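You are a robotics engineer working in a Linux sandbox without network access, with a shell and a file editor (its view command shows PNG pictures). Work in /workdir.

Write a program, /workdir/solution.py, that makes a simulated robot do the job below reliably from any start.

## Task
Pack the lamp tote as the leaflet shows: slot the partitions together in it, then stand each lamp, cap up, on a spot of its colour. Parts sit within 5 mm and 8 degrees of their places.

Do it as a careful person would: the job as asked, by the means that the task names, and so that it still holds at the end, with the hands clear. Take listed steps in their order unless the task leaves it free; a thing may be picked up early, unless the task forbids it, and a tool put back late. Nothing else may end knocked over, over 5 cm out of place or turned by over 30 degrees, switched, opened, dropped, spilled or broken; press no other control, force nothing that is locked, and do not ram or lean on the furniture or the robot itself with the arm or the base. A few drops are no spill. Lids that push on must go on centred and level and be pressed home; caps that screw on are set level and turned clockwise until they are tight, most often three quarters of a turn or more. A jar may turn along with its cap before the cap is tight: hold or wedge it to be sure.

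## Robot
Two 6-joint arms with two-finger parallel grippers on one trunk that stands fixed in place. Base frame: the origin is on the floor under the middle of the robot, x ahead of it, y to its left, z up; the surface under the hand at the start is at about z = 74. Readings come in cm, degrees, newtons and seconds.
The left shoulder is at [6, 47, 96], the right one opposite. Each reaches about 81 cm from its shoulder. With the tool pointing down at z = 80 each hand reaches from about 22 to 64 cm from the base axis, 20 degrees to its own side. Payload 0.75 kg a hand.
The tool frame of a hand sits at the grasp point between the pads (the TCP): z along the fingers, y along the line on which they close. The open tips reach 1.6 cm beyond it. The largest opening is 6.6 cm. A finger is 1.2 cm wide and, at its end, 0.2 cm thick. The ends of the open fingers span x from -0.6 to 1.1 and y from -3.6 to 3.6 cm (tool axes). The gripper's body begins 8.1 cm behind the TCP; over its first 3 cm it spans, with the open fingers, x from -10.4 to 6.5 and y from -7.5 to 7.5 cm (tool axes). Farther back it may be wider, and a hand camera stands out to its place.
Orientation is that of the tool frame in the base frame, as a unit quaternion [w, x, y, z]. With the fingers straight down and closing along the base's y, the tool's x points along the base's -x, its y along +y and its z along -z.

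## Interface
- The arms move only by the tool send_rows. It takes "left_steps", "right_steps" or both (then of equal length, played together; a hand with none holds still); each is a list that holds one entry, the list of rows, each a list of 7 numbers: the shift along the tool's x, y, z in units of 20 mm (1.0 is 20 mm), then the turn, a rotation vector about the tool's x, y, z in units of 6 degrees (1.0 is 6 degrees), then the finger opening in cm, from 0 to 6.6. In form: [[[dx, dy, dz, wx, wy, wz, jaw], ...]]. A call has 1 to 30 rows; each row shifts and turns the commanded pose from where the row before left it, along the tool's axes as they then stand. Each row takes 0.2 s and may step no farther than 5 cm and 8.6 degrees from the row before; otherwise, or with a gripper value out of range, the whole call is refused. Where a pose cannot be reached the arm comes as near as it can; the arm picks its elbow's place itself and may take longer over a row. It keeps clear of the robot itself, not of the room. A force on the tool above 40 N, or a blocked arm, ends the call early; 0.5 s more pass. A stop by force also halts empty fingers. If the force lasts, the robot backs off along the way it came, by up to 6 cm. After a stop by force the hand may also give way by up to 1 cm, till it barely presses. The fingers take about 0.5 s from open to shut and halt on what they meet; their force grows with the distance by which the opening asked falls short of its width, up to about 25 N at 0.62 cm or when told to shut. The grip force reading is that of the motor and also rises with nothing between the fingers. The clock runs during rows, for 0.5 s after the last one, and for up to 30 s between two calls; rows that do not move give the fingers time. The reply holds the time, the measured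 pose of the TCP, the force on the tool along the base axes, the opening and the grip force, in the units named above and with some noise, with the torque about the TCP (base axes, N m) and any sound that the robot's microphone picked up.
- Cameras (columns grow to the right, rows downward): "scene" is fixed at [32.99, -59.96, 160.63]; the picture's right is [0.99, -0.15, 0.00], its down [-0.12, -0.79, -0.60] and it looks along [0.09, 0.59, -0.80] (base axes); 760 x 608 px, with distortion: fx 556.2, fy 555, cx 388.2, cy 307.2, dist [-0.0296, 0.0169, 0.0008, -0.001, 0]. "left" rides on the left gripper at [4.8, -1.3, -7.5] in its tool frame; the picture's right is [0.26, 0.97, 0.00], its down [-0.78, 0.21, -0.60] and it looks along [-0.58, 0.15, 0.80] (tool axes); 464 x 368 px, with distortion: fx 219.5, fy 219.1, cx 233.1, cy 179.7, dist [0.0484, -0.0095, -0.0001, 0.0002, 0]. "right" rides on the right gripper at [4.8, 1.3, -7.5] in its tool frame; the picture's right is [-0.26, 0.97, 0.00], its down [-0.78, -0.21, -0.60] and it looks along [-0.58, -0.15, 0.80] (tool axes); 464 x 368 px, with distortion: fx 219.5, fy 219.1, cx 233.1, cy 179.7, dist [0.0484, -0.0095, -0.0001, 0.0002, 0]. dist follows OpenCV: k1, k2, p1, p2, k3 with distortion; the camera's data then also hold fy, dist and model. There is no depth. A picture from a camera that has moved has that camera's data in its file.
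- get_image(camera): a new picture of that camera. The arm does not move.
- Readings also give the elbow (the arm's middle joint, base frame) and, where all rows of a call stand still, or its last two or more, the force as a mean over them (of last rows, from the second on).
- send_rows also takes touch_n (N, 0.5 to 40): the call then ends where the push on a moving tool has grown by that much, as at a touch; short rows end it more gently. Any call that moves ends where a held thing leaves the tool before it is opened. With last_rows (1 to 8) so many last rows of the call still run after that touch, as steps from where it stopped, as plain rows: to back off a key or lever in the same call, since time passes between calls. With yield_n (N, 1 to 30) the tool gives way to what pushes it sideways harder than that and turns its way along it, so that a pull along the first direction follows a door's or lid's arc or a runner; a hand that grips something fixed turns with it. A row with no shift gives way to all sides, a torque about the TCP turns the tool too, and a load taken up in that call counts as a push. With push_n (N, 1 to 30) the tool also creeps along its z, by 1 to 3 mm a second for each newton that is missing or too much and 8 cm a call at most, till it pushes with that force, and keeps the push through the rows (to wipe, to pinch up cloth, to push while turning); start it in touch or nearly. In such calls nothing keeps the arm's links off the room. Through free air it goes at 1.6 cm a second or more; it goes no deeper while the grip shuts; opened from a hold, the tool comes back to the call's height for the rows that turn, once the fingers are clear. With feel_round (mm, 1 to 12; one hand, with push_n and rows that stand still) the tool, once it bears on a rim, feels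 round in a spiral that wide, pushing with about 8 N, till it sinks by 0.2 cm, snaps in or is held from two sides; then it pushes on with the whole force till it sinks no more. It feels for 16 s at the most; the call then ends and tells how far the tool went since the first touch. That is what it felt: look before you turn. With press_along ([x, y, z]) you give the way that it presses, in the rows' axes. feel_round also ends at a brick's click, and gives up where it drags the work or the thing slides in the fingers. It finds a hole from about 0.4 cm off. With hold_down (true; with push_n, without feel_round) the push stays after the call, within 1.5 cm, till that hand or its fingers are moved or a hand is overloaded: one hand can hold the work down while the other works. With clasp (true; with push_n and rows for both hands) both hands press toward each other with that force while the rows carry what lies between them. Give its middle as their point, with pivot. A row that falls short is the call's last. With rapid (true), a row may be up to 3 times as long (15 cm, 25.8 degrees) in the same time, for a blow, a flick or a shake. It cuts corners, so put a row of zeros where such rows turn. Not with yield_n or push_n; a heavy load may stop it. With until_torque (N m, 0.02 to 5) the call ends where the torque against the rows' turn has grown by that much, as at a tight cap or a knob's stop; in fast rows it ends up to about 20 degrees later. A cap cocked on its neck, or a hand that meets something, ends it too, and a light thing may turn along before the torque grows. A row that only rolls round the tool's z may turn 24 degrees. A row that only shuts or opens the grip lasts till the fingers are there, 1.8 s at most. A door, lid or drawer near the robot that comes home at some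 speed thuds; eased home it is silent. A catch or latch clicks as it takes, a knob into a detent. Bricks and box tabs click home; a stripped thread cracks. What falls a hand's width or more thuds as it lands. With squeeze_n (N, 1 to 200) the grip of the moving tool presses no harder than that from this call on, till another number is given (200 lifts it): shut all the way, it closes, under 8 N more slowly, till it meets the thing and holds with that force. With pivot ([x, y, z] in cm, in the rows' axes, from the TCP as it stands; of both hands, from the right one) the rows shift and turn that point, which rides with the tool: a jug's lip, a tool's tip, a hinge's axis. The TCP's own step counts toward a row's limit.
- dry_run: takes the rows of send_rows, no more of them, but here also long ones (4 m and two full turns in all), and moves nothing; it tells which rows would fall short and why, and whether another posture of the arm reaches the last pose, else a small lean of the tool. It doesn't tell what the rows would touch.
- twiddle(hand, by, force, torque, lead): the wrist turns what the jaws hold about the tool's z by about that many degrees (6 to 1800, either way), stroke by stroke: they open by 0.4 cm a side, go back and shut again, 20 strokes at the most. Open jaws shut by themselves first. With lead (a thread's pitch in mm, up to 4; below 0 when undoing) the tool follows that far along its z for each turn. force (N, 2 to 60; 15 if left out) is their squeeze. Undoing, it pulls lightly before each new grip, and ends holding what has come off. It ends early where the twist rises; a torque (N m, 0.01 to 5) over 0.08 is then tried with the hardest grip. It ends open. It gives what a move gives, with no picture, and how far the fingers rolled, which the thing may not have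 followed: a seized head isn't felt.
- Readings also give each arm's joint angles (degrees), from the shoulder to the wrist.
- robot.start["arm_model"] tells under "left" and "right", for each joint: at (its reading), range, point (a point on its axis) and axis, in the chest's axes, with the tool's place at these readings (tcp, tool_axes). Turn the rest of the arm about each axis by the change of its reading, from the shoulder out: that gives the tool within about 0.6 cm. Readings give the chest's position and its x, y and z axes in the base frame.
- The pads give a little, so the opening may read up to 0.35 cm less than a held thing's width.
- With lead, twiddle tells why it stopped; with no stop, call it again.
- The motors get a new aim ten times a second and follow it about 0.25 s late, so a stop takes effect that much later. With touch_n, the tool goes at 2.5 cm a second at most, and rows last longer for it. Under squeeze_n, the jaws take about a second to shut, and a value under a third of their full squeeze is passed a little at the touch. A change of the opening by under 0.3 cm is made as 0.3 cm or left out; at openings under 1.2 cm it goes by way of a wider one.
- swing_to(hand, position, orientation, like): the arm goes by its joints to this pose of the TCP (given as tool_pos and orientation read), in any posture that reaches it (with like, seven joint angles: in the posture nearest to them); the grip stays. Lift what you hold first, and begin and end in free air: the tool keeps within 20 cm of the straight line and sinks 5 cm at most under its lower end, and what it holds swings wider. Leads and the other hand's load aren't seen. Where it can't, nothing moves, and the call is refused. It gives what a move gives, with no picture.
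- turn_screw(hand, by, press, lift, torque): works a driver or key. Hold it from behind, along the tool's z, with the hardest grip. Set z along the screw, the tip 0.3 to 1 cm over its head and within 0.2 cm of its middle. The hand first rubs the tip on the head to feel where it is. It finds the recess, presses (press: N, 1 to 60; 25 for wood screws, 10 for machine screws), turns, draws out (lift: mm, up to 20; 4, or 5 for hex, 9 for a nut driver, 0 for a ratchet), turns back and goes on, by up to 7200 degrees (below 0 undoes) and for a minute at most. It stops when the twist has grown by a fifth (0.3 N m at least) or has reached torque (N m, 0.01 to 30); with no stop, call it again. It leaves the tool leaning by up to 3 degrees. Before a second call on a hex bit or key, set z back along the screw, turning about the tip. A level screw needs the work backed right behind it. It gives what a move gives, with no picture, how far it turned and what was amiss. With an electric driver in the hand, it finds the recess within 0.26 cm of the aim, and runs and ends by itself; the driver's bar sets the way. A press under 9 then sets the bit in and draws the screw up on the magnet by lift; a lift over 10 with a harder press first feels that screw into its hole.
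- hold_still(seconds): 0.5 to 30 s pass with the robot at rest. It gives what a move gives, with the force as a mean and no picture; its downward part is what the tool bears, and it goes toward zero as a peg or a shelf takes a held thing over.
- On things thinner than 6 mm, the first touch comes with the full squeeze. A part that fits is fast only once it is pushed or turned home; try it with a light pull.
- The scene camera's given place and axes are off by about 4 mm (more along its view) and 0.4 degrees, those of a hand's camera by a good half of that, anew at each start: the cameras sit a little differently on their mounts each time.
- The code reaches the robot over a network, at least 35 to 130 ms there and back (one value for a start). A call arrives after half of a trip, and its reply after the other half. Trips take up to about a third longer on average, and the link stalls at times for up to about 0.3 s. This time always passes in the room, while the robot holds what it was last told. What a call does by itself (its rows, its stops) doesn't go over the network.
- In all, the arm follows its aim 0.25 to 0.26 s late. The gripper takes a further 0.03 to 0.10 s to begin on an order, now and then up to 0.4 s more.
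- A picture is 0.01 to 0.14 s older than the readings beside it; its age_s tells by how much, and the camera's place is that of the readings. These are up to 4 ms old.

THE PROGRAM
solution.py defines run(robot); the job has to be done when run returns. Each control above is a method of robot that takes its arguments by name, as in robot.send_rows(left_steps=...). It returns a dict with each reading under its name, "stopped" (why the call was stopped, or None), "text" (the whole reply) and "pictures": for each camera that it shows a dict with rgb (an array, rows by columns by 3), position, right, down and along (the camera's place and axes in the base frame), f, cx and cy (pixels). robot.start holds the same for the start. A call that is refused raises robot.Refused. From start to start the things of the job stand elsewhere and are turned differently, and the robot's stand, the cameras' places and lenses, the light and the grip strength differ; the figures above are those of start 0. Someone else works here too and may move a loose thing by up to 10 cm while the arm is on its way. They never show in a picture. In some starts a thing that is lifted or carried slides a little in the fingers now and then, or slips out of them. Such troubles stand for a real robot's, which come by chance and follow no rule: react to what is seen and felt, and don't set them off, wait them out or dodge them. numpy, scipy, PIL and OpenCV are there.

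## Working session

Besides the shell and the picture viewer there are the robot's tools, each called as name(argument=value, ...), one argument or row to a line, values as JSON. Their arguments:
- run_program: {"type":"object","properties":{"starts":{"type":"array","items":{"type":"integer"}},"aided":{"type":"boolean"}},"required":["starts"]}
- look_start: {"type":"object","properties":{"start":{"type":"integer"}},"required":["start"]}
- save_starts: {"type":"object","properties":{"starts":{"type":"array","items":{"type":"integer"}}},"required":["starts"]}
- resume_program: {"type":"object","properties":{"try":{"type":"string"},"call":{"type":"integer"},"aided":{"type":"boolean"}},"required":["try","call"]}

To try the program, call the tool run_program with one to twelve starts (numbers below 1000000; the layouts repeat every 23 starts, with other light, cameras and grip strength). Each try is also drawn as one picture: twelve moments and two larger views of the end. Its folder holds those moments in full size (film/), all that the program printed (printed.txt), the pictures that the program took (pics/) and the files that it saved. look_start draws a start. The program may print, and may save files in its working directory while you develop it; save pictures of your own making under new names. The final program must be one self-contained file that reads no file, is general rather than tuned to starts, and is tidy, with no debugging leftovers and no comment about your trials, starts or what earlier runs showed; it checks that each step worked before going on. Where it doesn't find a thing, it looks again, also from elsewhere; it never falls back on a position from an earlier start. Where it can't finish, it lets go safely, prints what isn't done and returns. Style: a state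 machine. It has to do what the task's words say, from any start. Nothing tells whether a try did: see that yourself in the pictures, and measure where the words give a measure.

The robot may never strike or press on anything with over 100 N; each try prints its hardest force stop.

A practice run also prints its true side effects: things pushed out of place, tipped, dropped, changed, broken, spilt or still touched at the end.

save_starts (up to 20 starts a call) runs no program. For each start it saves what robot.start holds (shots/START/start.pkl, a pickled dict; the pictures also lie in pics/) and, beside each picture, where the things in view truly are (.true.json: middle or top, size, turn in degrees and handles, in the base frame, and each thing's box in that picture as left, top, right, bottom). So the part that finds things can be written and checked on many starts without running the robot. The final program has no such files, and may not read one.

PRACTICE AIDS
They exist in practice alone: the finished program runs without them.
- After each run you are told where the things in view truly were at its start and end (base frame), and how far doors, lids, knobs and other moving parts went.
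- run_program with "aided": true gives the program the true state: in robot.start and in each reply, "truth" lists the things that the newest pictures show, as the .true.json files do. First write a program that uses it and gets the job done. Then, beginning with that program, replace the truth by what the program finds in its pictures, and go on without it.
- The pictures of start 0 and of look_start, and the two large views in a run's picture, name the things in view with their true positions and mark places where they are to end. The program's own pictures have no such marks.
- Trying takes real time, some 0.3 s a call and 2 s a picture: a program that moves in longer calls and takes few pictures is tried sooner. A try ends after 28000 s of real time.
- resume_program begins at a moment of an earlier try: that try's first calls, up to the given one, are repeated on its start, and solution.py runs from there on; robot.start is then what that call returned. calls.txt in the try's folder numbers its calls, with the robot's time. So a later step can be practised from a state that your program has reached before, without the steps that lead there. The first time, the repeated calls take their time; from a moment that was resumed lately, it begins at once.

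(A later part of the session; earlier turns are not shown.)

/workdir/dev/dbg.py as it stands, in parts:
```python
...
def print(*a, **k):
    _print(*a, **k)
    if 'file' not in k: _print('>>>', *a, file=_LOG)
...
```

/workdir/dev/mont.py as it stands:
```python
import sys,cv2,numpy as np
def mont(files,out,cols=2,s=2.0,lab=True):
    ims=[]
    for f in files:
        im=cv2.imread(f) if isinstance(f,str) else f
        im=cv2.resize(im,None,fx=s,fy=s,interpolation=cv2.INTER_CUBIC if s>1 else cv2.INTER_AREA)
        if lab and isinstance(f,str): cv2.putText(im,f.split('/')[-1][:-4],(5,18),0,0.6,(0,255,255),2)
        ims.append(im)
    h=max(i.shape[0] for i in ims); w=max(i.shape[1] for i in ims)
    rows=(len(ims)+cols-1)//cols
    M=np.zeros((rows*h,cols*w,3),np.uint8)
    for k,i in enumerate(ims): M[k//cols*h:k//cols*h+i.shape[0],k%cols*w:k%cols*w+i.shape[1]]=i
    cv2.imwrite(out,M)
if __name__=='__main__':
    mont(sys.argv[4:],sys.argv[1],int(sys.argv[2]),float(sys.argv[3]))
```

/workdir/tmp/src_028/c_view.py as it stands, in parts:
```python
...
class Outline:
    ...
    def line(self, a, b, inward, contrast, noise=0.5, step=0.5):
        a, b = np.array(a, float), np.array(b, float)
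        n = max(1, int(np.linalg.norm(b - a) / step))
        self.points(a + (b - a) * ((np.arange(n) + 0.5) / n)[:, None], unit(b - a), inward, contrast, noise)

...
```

```bash
cd /workdir && cat src/k_job.py | tail -n +421
```

```text
        if taker.miss(T) > 0.5 or not taker.take(thing, T, grip):
            taker.grip(thing.shape.JAW)
            self.glide(taker, T @ self.BACK_OFF)
            raise Trouble('the other hand did not get hold of the %s' % thing.shape.name)
        giver.grip(thing.shape.JAW)
        giver.load = None
        self.glide(giver, giver.T @ self.BACK_OFF)
        self.fit_load(taker, [self.snap(giver), self.snap(taker)])
        self.park(giver)
        return self.carry

    def insert(self):
        arm, thing, local = self.carrier, self.thing, self.goal.T @ self.put.turn
        planned = self.rig.tote @ local
        column = self.column_at(arm, planned @ inv(arm.hold), TOTE_DEPTH)
        self.travel(arm, column)
        helper = self.post_helper(arm, planned, column)
        self.watch(arm, helper)
        place = self.rig.tote @ local
        site = Site(self, arm, thing, place, self.tote, 0)
        if distance(planned, place) > 1.0 or not np.isfinite(site.crowding(place @ inv(arm.hold), inv(arm.hold))):
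            return self.carry
        skew = -np.sign(arm.chain.shoulder[1]) * self.SKEWS[self.misses % len(self.SKEWS)] * DEG
        (above, check), *stages = thing.shape.entry(inv(arm.hold), skew)
        self.glide(arm, place @ above @ inv(arm.hold))
        if check:
            self.watch(arm, helper)
        T = self.rig.tote @ local @ above @ inv(arm.hold)
        arm.settle(T)
        if arm.miss(T) > 0.5:
            raise Trouble('the %s does not come to rest over its place' % thing.shape.name)
        for stage, check in stages:
            through = self.lower(arm, self.rig.tote @ local @ stage)
            if through and check:
                self.rig.loosen_tote(0.1, 0.4)
                self.watch(arm, helper, 1.5)
                P = thing.shape.balls()[:, :3]
                off = (apply(inv(self.rig.tote @ local @ stage) @ self.where(thing), P) - P)[P[:, 2] < 5]
                through = max(abs(off[:, :2]).max(), off[:, 2].max()) < 0.55
            if not through:
                self.rig.loosen_tote(0.2, 1.0)
                self.misses += 1
                raise Trouble('the %s does not go in' % thing.shape.name)
        self.let_go(arm, self.tote, self.rig.tote @ local, TOTE_DEPTH)
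        self.rig.loosen_tote(0.1, 0.4)
        self.recheck(self.watch(arm, helper))
        self.troubles *= self.occupant(self.goal) is None
        return self.choose

    def inspect(self):
        for thing in self.recheck(self.circle([apply(self.rig.tote, [x, 0, 6]) for x in (-4, -9, 4, 9)])):
            if thing.shape.round:
                self.doubt(thing)
        return self.choose if self.open_goals() else self.finish

    def recover(self):
        for arm in self.arms:
            arm.sync()
            if arm.load is not None and not arm.holds():
                self.hint = self.where(arm.load)[:2, 3]
                self.things.remove(arm.load)
                arm.load = None
            if arm.load is None and arm.width < SHORT.JAW - 0.5:
                arm.grip(SHORT.JAW)
            self.rise(arm, TOTE_DEPTH)
        return self.resume

    def resume(self):
        if self.giving_up:
            return self.finish if self.carrier is None else self.carry
        if not self.calibrated:
            return self.calibrate
        return self.search if self.missing() else self.choose if self.carrier is None else self.carry

    def search(self):
        around = [self.hint + 11 * heading(a)[:2] for a in np.arange(4) * np.pi / 2]
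        for xy in [self.hint, None] + around + SWEEP:
            known = list(self.things)
            view = self.overview() if xy is None else self.look_down_on(xy, True)
            if xy is None:
                self.review(view)
            if view is not None:
                self.examine(view, [thing for thing in self.things if thing not in known and thing.shape.round])
            if not self.missing():
                return self.resume
        if all(shape.round and (self.unpacked(shape) or shape is not self.open_goals()[0].shape)
               for shape in self.missing()):
            self.put_off |= self.missing()
            return self.resume
        self.troubles += self.MAX_TROUBLES / 2 - 1
        raise Trouble('not found: ' + ', '.join(shape.name for shape in self.missing()))

    def finish(self):
        for arm in self.arms:
            self.rise(arm, 1.0)
        for arm in self.arms:
            self.park(arm)


def run(robot):
    Job(robot).execute()
```

run_program(
  starts=[3000,3001,3002,3003,3004,3005,3006,3007,3008,3009,3010,3011],
)

```text
start 3000: the program ran to its end; ended at 1102 s after 491 calls; force stops 0; side effects: none; picture: runs/031_start3000/film.png
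truly, at the start (base frame, cm): grey lamp tote middle [38.9, -10.4, 76.7], turned -91.0 degrees; long partition middle [53.8, -2.5, 77.3], turned -88.0 degrees; short partition middle [59.8, -30.3, 77.3], turned -16.0 degrees; short partition middle [58.7, -34.1, 77.3], turned -16.0 degrees; short partition middle [57.6, -38.0, 77.3], turned -16.0 degrees; short partition middle [56.5, -41.8, 77.3], turned -16.0 degrees; red reflector lamp middle [27.7, 21.5, 77.8], turned 172.0 degrees; red reflector lamp middle [33.1, -42.1, 77.8], turned -49.0 degrees; yellow reflector lamp middle [58.7, 20.9, 77.8], turned 43.0 degrees; yellow reflector lamp middle [38.9, 23.5, 77.8], turned 120.0 degrees; green reflector lamp middle [40.4, -32.8, 77.8], turned 58.0 degrees; green reflector lamp middle [64.5, 9.3, 77.8], turned 54.0 degrees; blue reflector lamp middle [48.2, 13.4, 77.8], turned -117.0 degrees; blue reflector lamp middle [27.5, -20.4, 77.8], turned 70.0 degrees; white reflector lamp middle [48.1, 31.6, 77.8], turned -174.0 degrees; white reflector lamp middle [35.0, 11.2, 77.8], turned -38.0 degrees
truly, at the end (base frame, cm): grey lamp tote middle [38.9, -10.3, 76.7], turned -92.0 degrees; long partition middle [38.9, -10.3, 76.9], turned -92.0 degrees; short partition middle [38.8, -13.2, 76.9], turned -2.0 degrees; short partition middle [38.7, -18.8, 76.9], turned -2.0 degrees; short partition middle [39.1, -1.8, 76.9], turned -2.0 degrees; short partition middle [38.9, -7.4, 76.9], turned -2.0 degrees; red reflector lamp middle [41.9, 1.1, 78.2], turned -126.0 degrees; red reflector lamp middle [36.3, 1.3, 78.2], turned -20.0 degrees; yellow reflector lamp middle [41.8, -4.8, 78.2], turned 27.0 degrees; yellow reflector lamp middle [36.2, -4.4, 78.2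], turned 134.0 degrees; green reflector lamp middle [41.8, -10.3, 78.2], turned 73.0 degrees; green reflector lamp middle [36.0, -10.2, 78.2], turned 23.0 degrees; blue reflector lamp middle [35.6, -15.8, 78.2], turned -91.0 degrees; blue reflector lamp middle [41.4, -16.1, 78.2], turned 54.0 degrees; white reflector lamp middle [41.4, -21.7, 78.2], turned 110.0 degrees; white reflector lamp middle [35.7, -21.8, 78.2], turned -145.0 degrees
The tote is packed.

start 3001: the program ran to its end; ended at 1198 s after 540 calls; force stops 0; side effects: none; picture: runs/031_start3001/film.png
truly, at the start (base frame, cm): grey lamp tote middle [50.7, -16.6, 76.7], turned -88.0 degrees; long partition middle [65.1, -16.9, 77.3], turned -114.0 degrees; short partition middle [52.4, -36.4, 77.3], turned 2.0 degrees; short partition middle [52.5, -40.4, 77.3], turned 2.0 degrees; short partition middle [52.7, -44.3, 77.3], turned 2.0 degrees; short partition middle [52.8, -48.3, 77.3], turned 2.0 degrees; red reflector lamp middle [37.8, 1.1, 77.8], turned -76.0 degrees; red reflector lamp middle [33.1, -28.7, 77.8], turned 146.0 degrees; yellow reflector lamp middle [47.4, 14.5, 77.8], turned 38.0 degrees; yellow reflector lamp middle [38.2, 27.9, 77.8], turned 171.0 degrees; green reflector lamp middle [68.0, -38.4, 77.8], turned -131.0 degrees; green reflector lamp middle [65.6, 16.4, 77.8], turned 146.0 degrees; blue reflector lamp middle [34.2, -11.6, 77.8], turned 123.0 degrees; blue reflector lamp middle [37.7, -40.8, 77.8], turned 82.0 degrees; white reflector lamp middle [64.7, 26.2, 77.8], turned -49.0 degrees; white reflector lamp middle [35.0, 13.3, 77.8], turned -87.0 degrees
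truly, at the end (base frame, cm): grey lamp tote middle [50.7, -16.5, 76.7], turned -88.0 degrees; long partition middle [50.7, -16.4, 76.9], turned -88.0 degrees; short partition middle [50.8, -19.3, 76.9], turned 2.0 degrees; short partition middle [51.0, -25.0, 76.9], turned 2.0 degrees; short partition middle [50.4, -7.9, 76.9], turned 1.0 degrees; short partition middle [50.7, -13.6, 76.9], turned 2.0 degrees; red reflector lamp middle [53.2, -4.9, 78.2], turned -89.0 degrees; red reflector lamp middle [47.5, -5.2, 78.2], turned 103.0 degrees; yellow reflector lamp middle [47.5, -10.8, 78.2], turned 71.0 degrees; yellow reflector lamp middle [53.4, -10.8, 78.2], turned 127.0 degrees; green reflector lamp middle [48.1, -16.7, 78.2], turned 172.0 degrees; green reflector lamp middle [53.7, -16.3, 78.2], turned 59.0 degrees; blue reflector lamp middle [53.8, -22.1, 78.2], turned 125.0 degrees; blue reflector lamp middle [48.1, -22.4, 78.2], turned 25.0 degrees; white reflector lamp middle [54.1, -27.7, 78.2], turned -121.0 degrees; white reflector lamp middle [48.3, -27.8, 78.2], turned -10.0 degrees
The tote is packed.

start 3002: the program ran to its end; ended at 1094 s after 497 calls; force stops 0; side effects: none; picture: runs/031_start3002/film.png
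truly, at the start (base frame, cm): grey lamp tote middle [43.0, -5.8, 76.7], turned -94.0 degrees; long partition middle [58.5, 0.9, 77.3], turned -77.0 degrees; short partition middle [48.8, -26.4, 77.3], turned -3.0 degrees; short partition middle [48.6, -30.4, 77.3], turned -3.0 degrees; short partition middle [48.4, -34.4, 77.3], turned -3.0 degrees; short partition middle [48.2, -38.3, 77.3], turned -3.0 degrees; red reflector lamp middle [40.1, 28.8, 77.8], turned 96.0 degrees; red reflector lamp middle [30.5, -28.0, 77.8], turned -91.0 degrees; yellow reflector lamp middle [62.8, 21.9, 77.8], turned -172.0 degrees; yellow reflector lamp middle [71.6, 25.1, 77.8], turned -150.0 degrees; green reflector lamp middle [60.0, -21.0, 77.8], turned -121.0 degrees; green reflector lamp middle [51.1, 35.9, 77.8], turned 86.0 degrees; blue reflector lamp middle [43.9, 18.6, 77.8], turned -40.0 degrees; blue reflector lamp middle [28.3, -9.2, 77.8], turned -118.0 degrees; white reflector lamp middle [32.4, 18.9, 77.8], turned -37.0 degrees; white reflector lamp middle [43.3, 42.0, 77.8], turned -176.0 degrees
truly, at the end (base frame, cm): grey lamp tote middle [43.1, -6.1, 76.7], turned -94.0 degrees; long partition middle [43.0, -6.0, 76.9], turned -94.0 degrees; short partition middle [43.7, 2.5, 76.9], turned -4.0 degrees; short partition middle [42.9, -8.9, 76.9], turned -4.0 degrees; short partition middle [42.5, -14.6, 76.9], turned -4.0 degrees; short partition middle [43.3, -3.2, 76.9], turned -5.0 degrees; red reflector lamp middle [46.7, 5.1, 78.2], turned 31.0 degrees; red reflector lamp middle [40.9, 5.5, 78.2], turned -155.0 degrees; yellow reflector lamp middle [46.3, -0.7, 78.2], turned 169.0 degrees; yellow reflector lamp middle [40.5, -0.2, 78.2], turned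 102.0 degrees; green reflector lamp middle [46.1, -6.2, 78.2], turned -110.0 degrees; green reflector lamp middle [40.2, -5.9, 78.2], turned 7.0 degrees; blue reflector lamp middle [39.7, -11.6, 78.2], turned -119.0 degrees; blue reflector lamp middle [45.6, -11.9, 78.2], turned -138.0 degrees; white reflector lamp middle [45.1, -17.5, 78.2], turned 34.0 degrees; white reflector lamp middle [39.5, -17.1, 78.2], turned 135.0 degrees
The tote is packed.

start 3003: the program ran to its end; ended at 1083 s after 501 calls; force stops 0; side effects: none; picture: runs/031_start3003/film.png
truly, at the start (base frame, cm): grey lamp tote middle [37.4, -7.8, 76.7], turned -86.0 degrees; long partition middle [53.8, -8.6, 77.3], turned -82.0 degrees; short partition middle [42.7, -28.4, 77.3], turned -20.0 degrees; short partition middle [41.4, -32.2, 77.3], turned -20.0 degrees; short partition middle [40.0, -36.0, 77.3], turned -20.0 degrees; short partition middle [38.6, -39.7, 77.3], turned -20.0 degrees; red reflector lamp middle [42.2, 17.3, 77.8], turned -128.0 degrees; red reflector lamp middle [24.4, -17.1, 77.8], turned -111.0 degrees; yellow reflector lamp middle [34.4, 30.1, 77.8], turned -114.0 degrees; yellow reflector lamp middle [22.4, -0.6, 77.8], turned -88.0 degrees; green reflector lamp middle [40.6, -49.0, 77.8], turned -112.0 degrees; green reflector lamp middle [53.7, 12.0, 77.8], turned -65.0 degrees; blue reflector lamp middle [25.2, 7.3, 77.8], turned -151.0 degrees; blue reflector lamp middle [28.4, -33.6, 77.8], turned -90.0 degrees; white reflector lamp middle [62.0, 23.6, 77.8], turned -32.0 degrees; white reflector lamp middle [25.4, 17.3, 77.8], turned -66.0 degrees
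truly, at the end (base frame, cm): grey lamp tote middle [37.4, -7.8, 76.7], turned -86.0 degrees; long partition middle [37.4, -7.7, 76.9], turned -86.0 degrees; short partition middle [37.6, -10.6, 76.9], turned 4.0 degrees; short partition middle [38.0, -16.2, 76.9], turned 3.0 degrees; short partition middle [36.9, 0.8, 76.9], turned 4.0 degrees; short partition middle [37.2, -4.9, 76.9], turned 3.0 degrees; red reflector lamp middle [39.5, 3.7, 78.2], turned -124.0 degrees; red reflector lamp middle [33.8, 3.3, 78.2], turned -122.0 degrees; yellow reflector lamp middle [34.4, -2.2, 78.2], turned -65.0 degrees; yellow reflector lamp middle [39.7, -2.1, 78.2], turned 36.0 degrees; green reflector lamp middle [40.2, -7.8, 78.2], turned -63.0 degrees; green reflector lamp middle [34.7, -7.8, 78.2], turned -61.0 degrees; blue reflector lamp middle [35.0, -13.7, 78.2], turned -177.0 degrees; white reflector lamp middle [35.4, -19.4, 78.2], turned -88.0 degrees; wide partition holder middle [40.5, -34.3, 75.1], turned -20.0 degrees
The tote is packed.

start 3004: the program ran to its end; ended at 1113 s after 497 calls; force stops 0; side effects: none; picture: runs/031_start3004/film.png
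truly, at the start (base frame, cm): grey lamp tote middle [38.8, 6.0, 76.7], turned -81.0 degrees; long partition middle [52.0, 2.5, 77.3], turned -96.0 degrees; short partition middle [49.2, -24.1, 77.3], turned -20.0 degrees; short partition middle [47.9, -27.9, 77.3], turned -20.0 degrees; short partition middle [46.6, -31.6, 77.3], turned -20.0 degrees; short partition middle [45.2, -35.4, 77.3], turned -20.0 degrees; red reflector lamp middle [30.3, 42.8, 77.8], turned -6.0 degrees; red reflector lamp middle [33.6, -26.5, 77.8], turned 12.0 degrees; yellow reflector lamp middle [42.0, 28.1, 77.8], turned -39.0 degrees; yellow reflector lamp middle [43.0, 38.9, 77.8], turned -108.0 degrees; green reflector lamp middle [34.9, -15.7, 77.8], turned -168.0 degrees; green reflector lamp middle [61.2, 23.0, 77.8], turned 142.0 degrees; blue reflector lamp middle [51.9, 25.9, 77.8], turned 179.0 degrees; blue reflector lamp middle [26.3, -26.4, 77.8], turned -100.0 degrees; white reflector lamp middle [27.1, 31.2, 77.8], turned 72.0 degrees; white reflector lamp middle [24.5, 15.5, 77.8], turned 60.0 degrees
truly, at the end (base frame, cm): grey lamp tote middle [38.7, 6.0, 76.7], turned -81.0 degrees; long partition middle [38.8, 5.9, 76.9], turned -81.0 degrees; short partition middle [38.3, 8.8, 76.9], turned 9.0 degrees; short partition middle [37.3, 14.4, 76.9], turned -169.0 degrees; short partition middle [39.2, 3.0, 76.9], turned 9.0 degrees; short partition middle [40.1, -2.5, 76.9], turned 8.0 degrees; red reflector lamp middle [39.6, 17.8, 78.2], turned -25.0 degrees; red reflector lamp middle [34.3, 16.9, 78.2], turned -67.0 degrees; yellow reflector lamp middle [40.5, 12.3, 78.2], turned -44.0 degrees; yellow reflector lamp middle [35.0, 11.3, 78.2], turned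 -128.0 degrees; green reflector lamp middle [36.1, 5.5, 78.2], turned -158.0 degrees; green reflector lamp middle [41.6, 6.3, 78.2], turned 137.0 degrees; blue reflector lamp middle [42.6, 0.9, 78.2], turned 174.0 degrees; blue reflector lamp middle [37.0, -0.1, 78.2], turned -89.0 degrees; white reflector lamp middle [37.9, -5.6, 78.2], turned -9.0 degrees; white reflector lamp middle [43.6, -4.7, 78.2], turned 25.0 degrees
The tote is packed.

start 3005: the program ran to its end; ended at 1054 s after 487 calls; force stops 0; side effects: none; picture: runs/031_start3005/film.png
truly, at the start (base frame, cm): grey lamp tote middle [43.3, -0.9, 76.7], turned -86.0 degrees; long partition middle [56.5, 2.0, 77.3], turned -90.0 degrees; short partition middle [49.5, -25.0, 77.3], turned -13.0 degrees; short partition middle [48.6, -28.9, 77.3], turned -13.0 degrees; short partition middle [47.7, -32.8, 77.3], turned -13.0 degrees; short partition middle [46.8, -36.7, 77.3], turned -13.0 degrees; red reflector lamp middle [47.6, 21.5, 77.8], turned 166.0 degrees; red reflector lamp middle [29.9, -9.6, 77.8], turned 12.0 degrees; yellow reflector lamp middle [29.1, 12.2, 77.8], turned -130.0 degrees; yellow reflector lamp middle [38.9, 34.8, 77.8], turned -28.0 degrees; green reflector lamp middle [56.3, -16.7, 77.8], turned 94.0 degrees; green reflector lamp middle [55.8, 27.6, 77.8], turned -63.0 degrees; blue reflector lamp middle [56.5, 42.2, 77.8], turned 144.0 degrees; blue reflector lamp middle [29.1, -21.1, 77.8], turned 62.0 degrees; white reflector lamp middle [35.5, 24.4, 77.8], turned 83.0 degrees; white reflector lamp middle [42.7, 44.6, 77.8], turned 60.0 degrees
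truly, at the end (base frame, cm): grey lamp tote middle [43.3, -0.9, 76.7], turned -87.0 degrees; long partition middle [43.3, -1.0, 76.9], turned -86.0 degrees; short partition middle [42.7, 7.6, 76.9], turned 4.0 degrees; short partition middle [43.1, 1.9, 76.9], turned 4.0 degrees; short partition middle [43.4, -3.8, 76.9], turned 4.0 degrees; red reflector lamp middle [39.7, 10.4, 78.2], turned 154.0 degrees; red reflector lamp middle [45.3, 10.8, 78.2], turned -43.0 degrees; yellow reflector lamp middle [45.8, 5.1, 78.2], turned -22.0 degrees; yellow reflector lamp middle [40.0, 4.6, 78.2], turned -54.0 degrees; green reflector lamp middle [46.2, -0.6, 78.2], turned 112.0 degrees; green reflector lamp middle [40.4, -0.9, 78.2], turned -74.0 degrees; blue reflector lamp middle [40.8, -6.9, 78.2], turned 132.0 degrees; blue reflector lamp middle [46.6, -6.4, 78.2], turned 110.0 degrees; white reflector lamp middle [46.8, -12.1, 78.2], turned 148.0 degrees; wide partition holder middle [48.2, -30.5, 75.1], turned -13.0 degrees
The tote is packed.

start 3006: the program ran to its end; ended at 1187 s after 520 calls; force stops 0; side effects: none; picture: runs/031_start3006/film.png
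truly, at the start (base frame, cm): grey lamp tote middle [36.5, -7.4, 76.7], turned -85.0 degrees; long partition middle [54.3, -5.9, 77.3], turned -87.0 degrees; short partition middle [46.7, -32.8, 77.3], turned -10.0 degrees; short partition middle [46.0, -36.8, 77.3], turned -10.0 degrees; short partition middle [45.3, -40.7, 77.3], turned -10.0 degrees; short partition middle [44.6, -44.6, 77.3], turned -10.0 degrees; red reflector lamp middle [54.8, 14.3, 77.8], turned -88.0 degrees; red reflector lamp middle [21.8, -40.0, 77.8], turned 162.0 degrees; yellow reflector lamp middle [23.2, 34.9, 77.8], turned 54.0 degrees; yellow reflector lamp middle [32.9, 14.3, 77.8], turned -132.0 degrees; green reflector lamp middle [24.1, -25.3, 77.8], turned 1.0 degrees; green reflector lamp middle [41.8, 17.8, 77.8], turned 101.0 degrees; blue reflector lamp middle [23.1, -2.2, 77.8], turned 10.0 degrees; blue reflector lamp middle [52.9, -25.8, 77.8], turned -3.0 degrees; white reflector lamp middle [40.9, 31.3, 77.8], turned -15.0 degrees; white reflector lamp middle [28.0, 25.4, 77.8], turned -3.0 degrees
truly, at the end (base frame, cm): grey lamp tote middle [36.6, -7.3, 76.7], turned -84.0 degrees; long partition middle [36.6, -7.3, 76.9], turned -84.0 degrees; short partition middle [36.9, -10.2, 76.9], turned 3.0 degrees; short partition middle [37.4, -15.8, 76.9], turned 5.0 degrees; short partition middle [36.3, -4.5, 76.9], turned 6.0 degrees; short partition middle [35.7, 1.2, 76.9], turned 4.0 degrees; red reflector lamp middle [32.6, 3.8, 78.2], turned -98.0 degrees; red reflector lamp middle [38.2, 4.3, 78.2], turned 48.0 degrees; yellow reflector lamp middle [33.2, -2.0, 78.2], turned -30.0 degrees; yellow reflector lamp middle [38.8, -1.4, 78.2], turned -126.0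 degrees; green reflector lamp middle [39.4, -7.3, 78.2], turned 97.0 degrees; green reflector lamp middle [33.8, -7.5, 78.2], turned 106.0 degrees; blue reflector lamp middle [34.3, -13.3, 78.2], turned 1.0 degrees; blue reflector lamp middle [40.0, -12.9, 78.2], turned 111.0 degrees; white reflector lamp middle [34.9, -18.9, 78.2], turned 36.0 degrees; white reflector lamp middle [40.5, -18.4, 78.2], turned -55.0 degrees
Trouble in choose: no blue lamp is known
The tote is packed.

start 3007: the program ran to its end; ended at 1123 s after 498 calls; force stops 0; side effects: none; picture: runs/031_start3007/film.png
truly, at the start (base frame, cm): grey lamp tote middle [34.5, 1.8, 76.7], turned -89.0 degrees; long partition middle [50.3, -5.9, 77.3], turned -90.0 degrees; short partition middle [39.6, -23.0, 77.3], turned 4.0 degrees; short partition middle [39.9, -27.0, 77.3], turned 4.0 degrees; short partition middle [40.2, -31.0, 77.3], turned 4.0 degrees; short partition middle [40.4, -35.0, 77.3], turned 4.0 degrees; red reflector lamp middle [66.0, 28.0, 77.8], turned 138.0 degrees; red reflector lamp middle [25.9, -18.8, 77.8], turned 14.0 degrees; yellow reflector lamp middle [26.9, 22.4, 77.8], turned 23.0 degrees; yellow reflector lamp middle [28.3, 33.9, 77.8], turned -40.0 degrees; green reflector lamp middle [29.3, -30.5, 77.8], turned -94.0 degrees; green reflector lamp middle [51.4, 36.3, 77.8], turned 11.0 degrees; blue reflector lamp middle [42.4, 39.8, 77.8], turned 114.0 degrees; blue reflector lamp middle [23.4, 4.8, 77.8], turned 30.0 degrees; white reflector lamp middle [38.5, 30.9, 77.8], turned -17.0 degrees; white reflector lamp middle [51.2, 22.4, 77.8], turned 77.0 degrees
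truly, at the end (base frame, cm): grey lamp tote middle [34.5, 2.0, 76.7], turned -89.0 degrees; long partition middle [34.5, 2.0, 76.9], turned -89.0 degrees; short partition middle [34.4, 10.5, 76.9], turned -179.0 degrees; short partition middle [34.6, -6.6, 76.9], turned 0.0 degrees; short partition middle [34.6, -0.8, 76.9], turned 0.0 degrees; short partition middle [34.5, 4.8, 76.9], turned 0.0 degrees; red reflector lamp middle [37.3, 13.6, 78.2], turned -161.0 degrees; red reflector lamp middle [31.5, 13.5, 78.2], turned 75.0 degrees; yellow reflector lamp middle [37.2, 7.8, 78.2], turned 24.0 degrees; yellow reflector lamp middle [31.5, 7.7, 78.2], turned -55.0 degrees; green reflector lamp middle [31.7, 2.1, 78.2], turned -79.0 degrees; green reflector lamp middle [37.2, 2.0, 78.2], turned -109.0 degrees; blue reflector lamp middle [31.6, -3.7, 78.2], turned 39.0 degrees; blue reflector lamp middle [37.4, -3.9, 78.2], turned -89.0 degrees; white reflector lamp middle [37.3, -9.4, 78.2], turned -90.0 degrees; white reflector lamp middle [31.8, -9.4, 78.2], turned 32.0 degrees
The tote is packed.

start 3008: the program ran to its end; ended at 1173 s after 536 calls; force stops 0; side effects: none; picture: runs/031_start3008/film.png
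truly, at the start (base frame, cm): grey lamp tote middle [37.7, -4.3, 76.7], turned -87.0 degrees; long partition middle [49.2, -11.9, 77.3], turned -92.0 degrees; short partition middle [47.2, -32.2, 77.3], turned -5.0 degrees; short partition middle [46.8, -36.2, 77.3], turned -5.0 degrees; short partition middle [46.4, -40.2, 77.3], turned -5.0 degrees; short partition middle [46.1, -44.2, 77.3], turned -5.0 degrees; red reflector lamp middle [58.1, 11.2, 77.8], turned -122.0 degrees; red reflector lamp middle [32.4, -30.5, 77.8], turned -30.0 degrees; yellow reflector lamp middle [22.7, -9.5, 77.8], turned 164.0 degrees; yellow reflector lamp middle [27.9, 24.6, 77.8], turned -53.0 degrees; green reflector lamp middle [29.3, -43.7, 77.8], turned -99.0 degrees; green reflector lamp middle [40.3, 18.2, 77.8], turned 99.0 degrees; blue reflector lamp middle [60.3, 22.8, 77.8], turned 72.0 degrees; blue reflector lamp middle [22.7, -17.9, 77.8], turned 113.0 degrees; white reflector lamp middle [41.3, 29.0, 77.8], turned 153.0 degrees; white reflector lamp middle [23.6, 13.8, 77.8], turned -133.0 degrees
truly, at the end (base frame, cm): grey lamp tote middle [37.9, -4.1, 76.7], turned -87.0 degrees; long partition middle [37.8, -4.1, 76.9], turned -87.0 degrees; short partition middle [37.3, 4.4, 76.9], turned 3.0 degrees; short partition middle [38.0, -6.9, 76.9], turned 3.0 degrees; short partition middle [38.4, -12.6, 76.9], turned 4.0 degrees; short partition middle [37.7, -1.3, 76.9], turned 3.0 degrees; red reflector lamp middle [40.0, 7.5, 78.2], turned -118.0 degrees; red reflector lamp middle [34.3, 7.1, 78.2], turned -71.0 degrees; yellow reflector lamp middle [34.8, 1.5, 78.2], turned 167.0 degrees; yellow reflector lamp middle [40.5, 1.6, 78.2], turned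 -49.0 degrees; green reflector lamp middle [40.5, -4.1, 78.2], turned 25.0 degrees; green reflector lamp middle [35.0, -4.3, 78.2], turned 102.0 degrees; blue reflector lamp middle [35.5, -10.0, 78.2], turned 62.0 degrees; blue reflector lamp middle [40.8, -9.8, 78.2], turned -154.0 degrees; white reflector lamp middle [41.5, -15.4, 78.2], turned -150.0 degrees; white reflector lamp middle [35.8, -15.8, 78.2], turned 79.0 degrees
The tote is packed.

start 3009: the program ran to its end; ended at 1195 s after 532 calls; force stops 0; side effects: none; picture: runs/031_start3009/film.png
truly, at the start (base frame, cm): grey lamp tote middle [50.3, -4.0, 76.7], turned -87.0 degrees; long partition middle [63.2, -15.0, 77.3], turned -95.0 degrees; short partition middle [46.9, -22.8, 77.3], turned -3.0 degrees; short partition middle [46.7, -26.8, 77.3], turned -3.0 degrees; short partition middle [46.4, -30.8, 77.3], turned -3.0 degrees; short partition middle [46.2, -34.8, 77.3], turned -3.0 degrees; red reflector lamp middle [56.0, 16.7, 77.8], turned -21.0 degrees; red reflector lamp middle [57.6, -40.2, 77.8], turned 2.0 degrees; yellow reflector lamp middle [35.4, -0.1, 77.8], turned -111.0 degrees; yellow reflector lamp middle [34.6, 23.9, 77.8], turned 144.0 degrees; green reflector lamp middle [31.9, -28.4, 77.8], turned 120.0 degrees; green reflector lamp middle [71.4, 20.9, 77.8], turned -120.0 degrees; blue reflector lamp middle [46.5, 18.8, 77.8], turned -160.0 degrees; blue reflector lamp middle [36.6, -8.8, 77.8], turned -15.0 degrees; white reflector lamp middle [47.5, 30.7, 77.8], turned 21.0 degrees; white reflector lamp middle [34.7, 7.5, 77.8], turned 176.0 degrees
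truly, at the end (base frame, cm): grey lamp tote middle [50.2, -4.0, 76.7], turned -87.0 degrees; long partition middle [50.2, -4.0, 76.9], turned -87.0 degrees; short partition middle [50.1, -1.2, 76.9], turned 3.0 degrees; short partition middle [50.4, -6.8, 76.9], turned 3.0 degrees; short partition middle [49.7, 4.5, 76.9], turned 2.0 degrees; short partition middle [50.7, -12.5, 76.9], turned 2.0 degrees; red reflector lamp middle [52.4, 7.6, 78.2], turned -33.0 degrees; red reflector lamp middle [46.9, 7.2, 78.2], turned 5.0 degrees; yellow reflector lamp middle [52.7, 1.9, 78.2], turned -93.0 degrees; yellow reflector lamp middle [47.0, 1.7, 78.2], turned 178.0 degrees; green reflector lamp middle [53.0, -3.9, 78.2], turned 64.0 degrees; green reflector lamp middle [47.4, -4.2, 78.2], turned -116.0 degrees; blue reflector lamp middle [47.6, -9.9, 78.2], turned -112.0 degrees; blue reflector lamp middle [53.4, -9.7, 78.2], turned -27.0 degrees; white reflector lamp middle [53.7, -15.2, 78.2], turned -21.0 degrees; white reflector lamp middle [48.0, -15.6, 78.2], turned 164.0 degrees
The tote is packed.

start 3010: the program ran to its end; ended at 1236 s after 566 calls; force stops 0; side effects: none; picture: runs/031_start3010/film.png
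truly, at the start (base frame, cm): grey lamp tote middle [47.8, -13.5, 76.7], turned -91.0 degrees; long partition middle [65.4, -8.1, 77.3], turned -89.0 degrees; short partition middle [58.4, -40.6, 77.3], turned -37.0 degrees; short partition middle [56.1, -43.8, 77.3], turned -37.0 degrees; short partition middle [53.7, -47.0, 77.3], turned -37.0 degrees; short partition middle [51.3, -50.3, 77.3], turned -37.0 degrees; red reflector lamp middle [34.4, 10.8, 77.8], turned 153.0 degrees; red reflector lamp middle [33.9, -29.3, 77.8], turned 105.0 degrees; yellow reflector lamp middle [35.4, -0.2, 77.8], turned 66.0 degrees; yellow reflector lamp middle [50.2, 9.5, 77.8], turned 142.0 degrees; green reflector lamp middle [33.1, -39.8, 77.8], turned -111.0 degrees; green reflector lamp middle [36.3, 23.1, 77.8], turned -116.0 degrees; blue reflector lamp middle [58.4, 8.8, 77.8], turned -98.0 degrees; blue reflector lamp middle [35.6, -17.8, 77.8], turned 52.0 degrees; white reflector lamp middle [66.2, 20.2, 77.8], turned 132.0 degrees; white reflector lamp middle [48.9, 18.2, 77.8], turned 67.0 degrees
truly, at the end (base frame, cm): grey lamp tote middle [47.7, -13.3, 76.7], turned -91.0 degrees; long partition middle [47.8, -13.2, 76.9], turned -91.0 degrees; short partition middle [47.7, -16.1, 76.9], turned -1.0 degrees; short partition middle [47.5, -21.7, 76.9], turned -1.0 degrees; short partition middle [47.8, -10.4, 76.9], turned 0.0 degrees; short partition middle [48.0, -4.7, 76.9], turned -1.0 degrees; red reflector lamp middle [51.0, -1.8, 78.2], turned 136.0 degrees; red reflector lamp middle [45.2, -1.9, 78.2], turned 164.0 degrees; yellow reflector lamp middle [50.7, -7.7, 78.2], turned 52.0 degrees; yellow reflector lamp middle [45.0, -7.3, 78.2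], turned 160.0 degrees; green reflector lamp middle [45.0, -13.2, 78.2], turned -86.0 degrees; green reflector lamp middle [50.5, -13.2, 78.2], turned -27.0 degrees; blue reflector lamp middle [50.4, -19.1, 78.2], turned -145.0 degrees; blue reflector lamp middle [44.7, -19.0, 78.2], turned 51.0 degrees; white reflector lamp middle [44.7, -24.4, 78.2], turned 135.0 degrees; white reflector lamp middle [50.5, -24.7, 78.2], turned 11.0 degrees
The tote is packed.

start 3011: the program ran to its end; ended at 1495 s after 647 calls; force stops 0; side effects: none; picture: runs/031_start3011/film.png
truly, at the start (base frame, cm): grey lamp tote middle [46.5, 6.3, 76.7], turned -90.0 degrees; long partition middle [60.4, 6.0, 77.3], turned -88.0 degrees; short partition middle [58.8, -25.5, 77.3], turned -39.0 degrees; short partition middle [56.3, -28.6, 77.3], turned -39.0 degrees; short partition middle [53.9, -31.8, 77.3], turned -39.0 degrees; short partition middle [51.4, -34.9, 77.3], turned -39.0 degrees; red reflector lamp middle [32.5, 38.0, 77.8], turned 87.0 degrees; red reflector lamp middle [33.4, -36.0, 77.8], turned -168.0 degrees; yellow reflector lamp middle [66.1, 19.9, 77.8], turned -86.0 degrees; yellow reflector lamp middle [71.7, 31.8, 77.8], turned 162.0 degrees; green reflector lamp middle [37.0, -16.3, 77.8], turned -172.0 degrees; green reflector lamp middle [62.9, 41.8, 77.8], turned -134.0 degrees; blue reflector lamp middle [43.7, 31.8, 77.8], turned -157.0 degrees; blue reflector lamp middle [33.4, 0.7, 77.8], turned -50.0 degrees; white reflector lamp middle [33.0, 29.8, 77.8], turned 33.0 degrees; white reflector lamp middle [34.7, 19.3, 77.8], turned -170.0 degrees
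truly, at the end (base frame, cm): grey lamp tote middle [46.0, 13.5, 76.7], turned -91.0 degrees; long partition middle [46.0, 13.6, 76.9], turned -91.0 degrees; short partition middle [46.1, 22.1, 76.9], turned 0.0 degrees; short partition middle [46.0, 16.5, 76.9], turned 4.0 degrees; short partition middle [45.9, 10.7, 76.9], turned 179.0 degrees; short partition middle [45.9, 5.1, 76.9], turned 180.0 degrees; red reflector lamp middle [43.3, 24.9, 78.2], turned 56.0 degrees; red reflector lamp middle [49.0, 24.8, 78.2], turned -123.0 degrees; yellow reflector lamp middle [48.7, 19.3, 78.2], turned -178.0 degrees; yellow reflector lamp middle [43.3, 19.4, 78.2], turned -140.0 degrees; green reflector lamp middle [48.8, 13.6, 78.2], turned 34.0 degrees; green reflector lamp middle [43.1, 13.6, 78.2], turned -166.0 degrees; blue reflector lamp middle [48.7, 7.8, 78.2], turned -174.0 degrees; blue reflector lamp middle [43.1, 7.8, 78.2], turned -36.0 degrees; white reflector lamp middle [48.7, 2.1, 78.2], turned 77.0 degrees; white reflector lamp middle [43.1, 2.2, 78.2], turned -172.0 degrees
Trouble in calibrate: the views of the tote do not agree
The tote is packed.
```

```bash
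mkdir -p /workdir/tmp && cd /workdir && cat > dev/endchk.py <<'EOF'
import sys, numpy as np
# line: start | tote x y yaw | long x y z yaw | shorts (x y z yaw)* | lamps: colour x y z ...
def chk(line):
    parts=[p.split() for p in line.split('|')]
    s=parts[0][0]; tx,ty,yaw=map(float,parts[1]); a=np.radians(yaw)
    R=np.array([[np.cos(a),np.sin(a)],[-np.sin(a),np.cos(a)]])
    loc=lambda x,y: R@np.array([x-tx,y-ty])
    errs=[];angs=[]
    x,y,z,w=map(float,parts[2]); errs.append(('long',np.linalg.norm(np.r_[loc(x,y),z-76.9]))); angs.append(abs((w-yaw+90)%180-90))
    v=np.array(parts[3],float).reshape(-1,4); used=set()
    for x,y,z,w in v:
        p=loc(x,y); k=int(np.argmin(abs(p[0]-5.7*np.array([-1.5,-.5,.5,1.5])))); used.add(k)
        errs.append(('short%d'%k,np.linalg.norm(np.r_[p-[5.7*(k-1.5),0],z-76.9]))); angs.append(abs((w-yaw)%180-90))
    L=parts[4]; spots=set()
    for i in range(0,len(L),4):
        k='rygbw'.index(L[i]); x,y,z=map(float,L[i+1:i+4]); p=loc(x,y); row=np.sign(p[1]); spots.add((k,row))
        errs.append((L[i],np.linalg.norm(np.r_[p-[5.7*(k-2),2.85*row],z-78.2])))
    worst=max(errs,key=lambda e:e[1])
    print(s,'shorts',len(used),'lamps',len(spots),'worst %s %.2f'%worst,'angle %.0f'%max(angs), 'over .35:',[(n,round(e,2)) for n,e in errs if e>.35])
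for l in open(sys.argv[1]):
    if l.strip(): chk(l)
EOF
cat > tmp/e031.txt <<'EOF'
3000 | 38.9 -10.3 -92 | 38.9 -10.3 76.9 -92 | 38.8 -13.2 76.9 -2 38.7 -18.8 76.9 -2 39.1 -1.8 76.9 -2 38.9 -7.4 76.9 -2 | r 41.9 1.1 78.2 r 36.3 1.3 78.2 y 41.8 -4.8 78.2 y 36.2 -4.4 78.2 g 41.8 -10.3 78.2 g 36.0 -10.2 78.2 b 35.6 -15.8 78.2 b 41.4 -16.1 78.2 w 41.4 -21.7 78.2 w 35.7 -21.8 78.2
3001 | 50.7 -16.5 -88 | 50.7 -16.4 76.9 -88 | 50.8 -19.3 76.9 2 51.0 -25.0 76.9 2 50.4 -7.9 76.9 1 50.7 -13.6 76.9 2 | r 53.2 -4.9 78.2 r 47.5 -5.2 78.2 y 47.5 -10.8 78.2 y 53.4 -10.8 78.2 g 48.1 -16.7 78.2 g 53.7 -16.3 78.2 b 53.8 -22.1 78.2 b 48.1 -22.4 78.2 w 54.1 -27.7 78.2 w 48.3 -27.8 78.2
3002 | 43.1 -6.1 -94 | 43.0 -6.0 76.9 -94 | 43.7 2.5 76.9 -4 42.9 -8.9 76.9 -4 42.5 -14.6 76.9 -4 43.3 -3.2 76.9 -5 | r 46.7 5.1 78.2 r 40.9 5.5 78.2 y 46.3 -0.7 78.2 y 40.5 -0.2 78.2 g 46.1 -6.2 78.2 g 40.2 -5.9 78.2 b 39.7 -11.6 78.2 b 45.6 -11.9 78.2 w 45.1 -17.5 78.2 w 39.5 -17.1 78.2
3003 | 37.4 -7.8 -86 | 37.4 -7.7 76.9 -86 | 37.6 -10.6 76.9 4 38.0 -16.2 76.9 3 36.9 0.8 76.9 4 37.2 -4.9 76.9 3 | r 39.5 3.7 78.2 r 33.8 3.3 78.2 y 34.4 -2.2 78.2 y 39.7 -2.1 78.2 g 40.2 -7.8 78.2 g 34.7 -7.8 78.2 b 35.0 -13.7 78.2 w 35.4 -19.4 78.2
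3004 | 38.7 6.0 -81 | 38.8 5.9 76.9 -81 | 38.3 8.8 76.9 9 37.3 14.4 76.9 -169 39.2 3.0 76.9 9 40.1 -2.5 76.9 8 | r 39.6 17.8 78.2 r 34.3 16.9 78.2 y 40.5 12.3 78.2 y 35.0 11.3 78.2 g 36.1 5.5 78.2 g 41.6 6.3 78.2 b 42.6 0.9 78.2 b 37.0 -0.1 78.2 w 37.9 -5.6 78.2 w 43.6 -4.7 78.2
3005 | 43.3 -0.9 -87 | 43.3 -1.0 76.9 -86 | 42.7 7.6 76.9 4 43.1 1.9 76.9 4 43.4 -3.8 76.9 4 | r 39.7 10.4 78.2 r 45.3 10.8 78.2 y 45.8 5.1 78.2 y 40.0 4.6 78.2 g 46.2 -0.6 78.2 g 40.4 -0.9 78.2 b 40.8 -6.9 78.2 b 46.6 -6.4 78.2 w 46.8 -12.1 78.2
3006 | 36.6 -7.3 -84 | 36.6 -7.3 76.9 -84 | 36.9 -10.2 76.9 3 37.4 -15.8 76.9 5 36.3 -4.5 76.9 6 35.7 1.2 76.9 4 | r 32.6 3.8 78.2 r 38.2 4.3 78.2 y 33.2 -2.0 78.2 y 38.8 -1.4 78.2 g 39.4 -7.3 78.2 g 33.8 -7.5 78.2 b 34.3 -13.3 78.2 b 40.0 -12.9 78.2 w 34.9 -18.9 78.2 w 40.5 -18.4 78.2
3007 | 34.5 2.0 -89 | 34.5 2.0 76.9 -89 | 34.4 10.5 76.9 -179 34.6 -6.6 76.9 0 34.6 -0.8 76.9 0 34.5 4.8 76.9 0 | r 37.3 13.6 78.2 r 31.5 13.5 78.2 y 37.2 7.8 78.2 y 31.5 7.7 78.2 g 31.7 2.1 78.2 g 37.2 2.0 78.2 b 31.6 -3.7 78.2 b 37.4 -3.9 78.2 w 37.3 -9.4 78.2 w 31.8 -9.4 78.2
3008 | 37.9 -4.1 -87 | 37.8 -4.1 76.9 -87 | 37.3 4.4 76.9 3 38.0 -6.9 76.9 3 38.4 -12.6 76.9 4 37.7 -1.3 76.9 3 | r 40.0 7.5 78.2 r 34.3 7.1 78.2 y 34.8 1.5 78.2 y 40.5 1.6 78.2 g 40.5 -4.1 78.2 g 35.0 -4.3 78.2 b 35.5 -10.0 78.2 b 40.8 -9.8 78.2 w 41.5 -15.4 78.2 w 35.8 -15.8 78.2
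3009 | 50.2 -4.0 -87 | 50.2 -4.0 76.9 -87 | 50.1 -1.2 76.9 3 50.4 -6.8 76.9 3 49.7 4.5 76.9 2 50.7 -12.5 76.9 2 | r 52.4 7.6 78.2 r 46.9 7.2 78.2 y 52.7 1.9 78.2 y 47.0 1.7 78.2 g 53.0 -3.9 78.2 g 47.4 -4.2 78.2 b 47.6 -9.9 78.2 b 53.4 -9.7 78.2 w 53.7 -15.2 78.2 w 48.0 -15.6 78.2
3010 | 47.7 -13.3 -91 | 47.8 -13.2 76.9 -91 | 47.7 -16.1 76.9 -1 47.5 -21.7 76.9 -1 47.8 -10.4 76.9 0 48.0 -4.7 76.9 -1 | r 51.0 -1.8 78.2 r 45.2 -1.9 78.2 y 50.7 -7.7 78.2 y 45.0 -7.3 78.2 g 45.0 -13.2 78.2 g 50.5 -13.2 78.2 b 50.4 -19.1 78.2 b 44.7 -19.0 78.2 w 44.7 -24.4 78.2 w 50.5 -24.7 78.2
3011 | 46.0 13.5 -91 | 46.0 13.6 76.9 -91 | 46.1 22.1 76.9 0 46.0 16.5 76.9 4 45.9 10.7 76.9 179 45.9 5.1 76.9 180 | r 43.3 24.9 78.2 r 49.0 24.8 78.2 y 48.7 19.3 78.2 y 43.3 19.4 78.2 g 48.8 13.6 78.2 g 43.1 13.6 78.2 b 48.7 7.8 78.2 b 43.1 7.8 78.2 w 48.7 2.1 78.2 w 43.1 2.2 78.2
EOF
python dev/endchk.py tmp/e031.txt; ls runs/031_start3003; ls runs/031_start3003/pics | tail -8; ls runs/031_start3005/pics | tail -8; cat dev/near.py
```

```text
3000 shorts 4 lamps 10 worst b 0.27 angle 0 over .35: []
3001 shorts 4 lamps 10 worst g 0.27 angle 1 over .35: []
3002 shorts 4 lamps 10 worst g 0.19 angle 1 over .35: []
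3003 shorts 4 lamps 8 worst y 0.27 angle 1 over .35: []
3004 shorts 4 lamps 10 worst w 0.32 angle 2 over .35: []
3005 shorts 3 lamps 9 worst r 0.30 angle 1 over .35: []
3006 shorts 4 lamps 10 worst g 0.30 angle 3 over .35: []
3007 shorts 4 lamps 10 worst b 0.26 angle 1 over .35: []
3008 shorts 4 lamps 10 worst b 0.29 angle 1 over .35: []
3009 shorts 4 lamps 10 worst y 0.17 angle 1 over .35: []
3010 shorts 4 lamps 10 worst r 0.29 angle 1 over .35: []
3011 shorts 4 lamps 10 worst y 0.29 angle 5 over .35: []
calls.txt
film
film.png
pics
printed.txt
solution.py
541_right.json
541_right.png
544_left.json
544_left.png
547_right.json
547_right.png
550_right.json
550_right.png
526_left.json
526_left.png
528_left.json
528_left.png
531_right.json
531_right.png
535_right.json
535_right.png
import sys,glob; sys.path.insert(0,'/workdir/dev')
from mont import mont
d=glob.glob('/workdir/runs/'+sys.argv[1])[0]; call=int(sys.argv[2]); a,b=int(sys.argv[3]),int(sys.argv[4])
g=[int(l.split()[0]) for l in open(d+'/calls.txt') if 'get_image' in l]
f=sorted(glob.glob(d+'/pics/*.png'),key=lambda p:int(p.split('/')[-1].split('_')[0]))[3:]
print(len(g),len(f)); k=sum(c<call for c in g); print([(g[i],f[i].split('/')[-1]) for i in range(k-a,min(len(g),k+b))])
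mont(f[k-a:k+b],'/workdir/tmp/%s.png'%(sys.argv[5] if len(sys.argv)>5 else 'a'),3 if a+b>4 else 2,1.0 if a+b>4 else 1.4)
```

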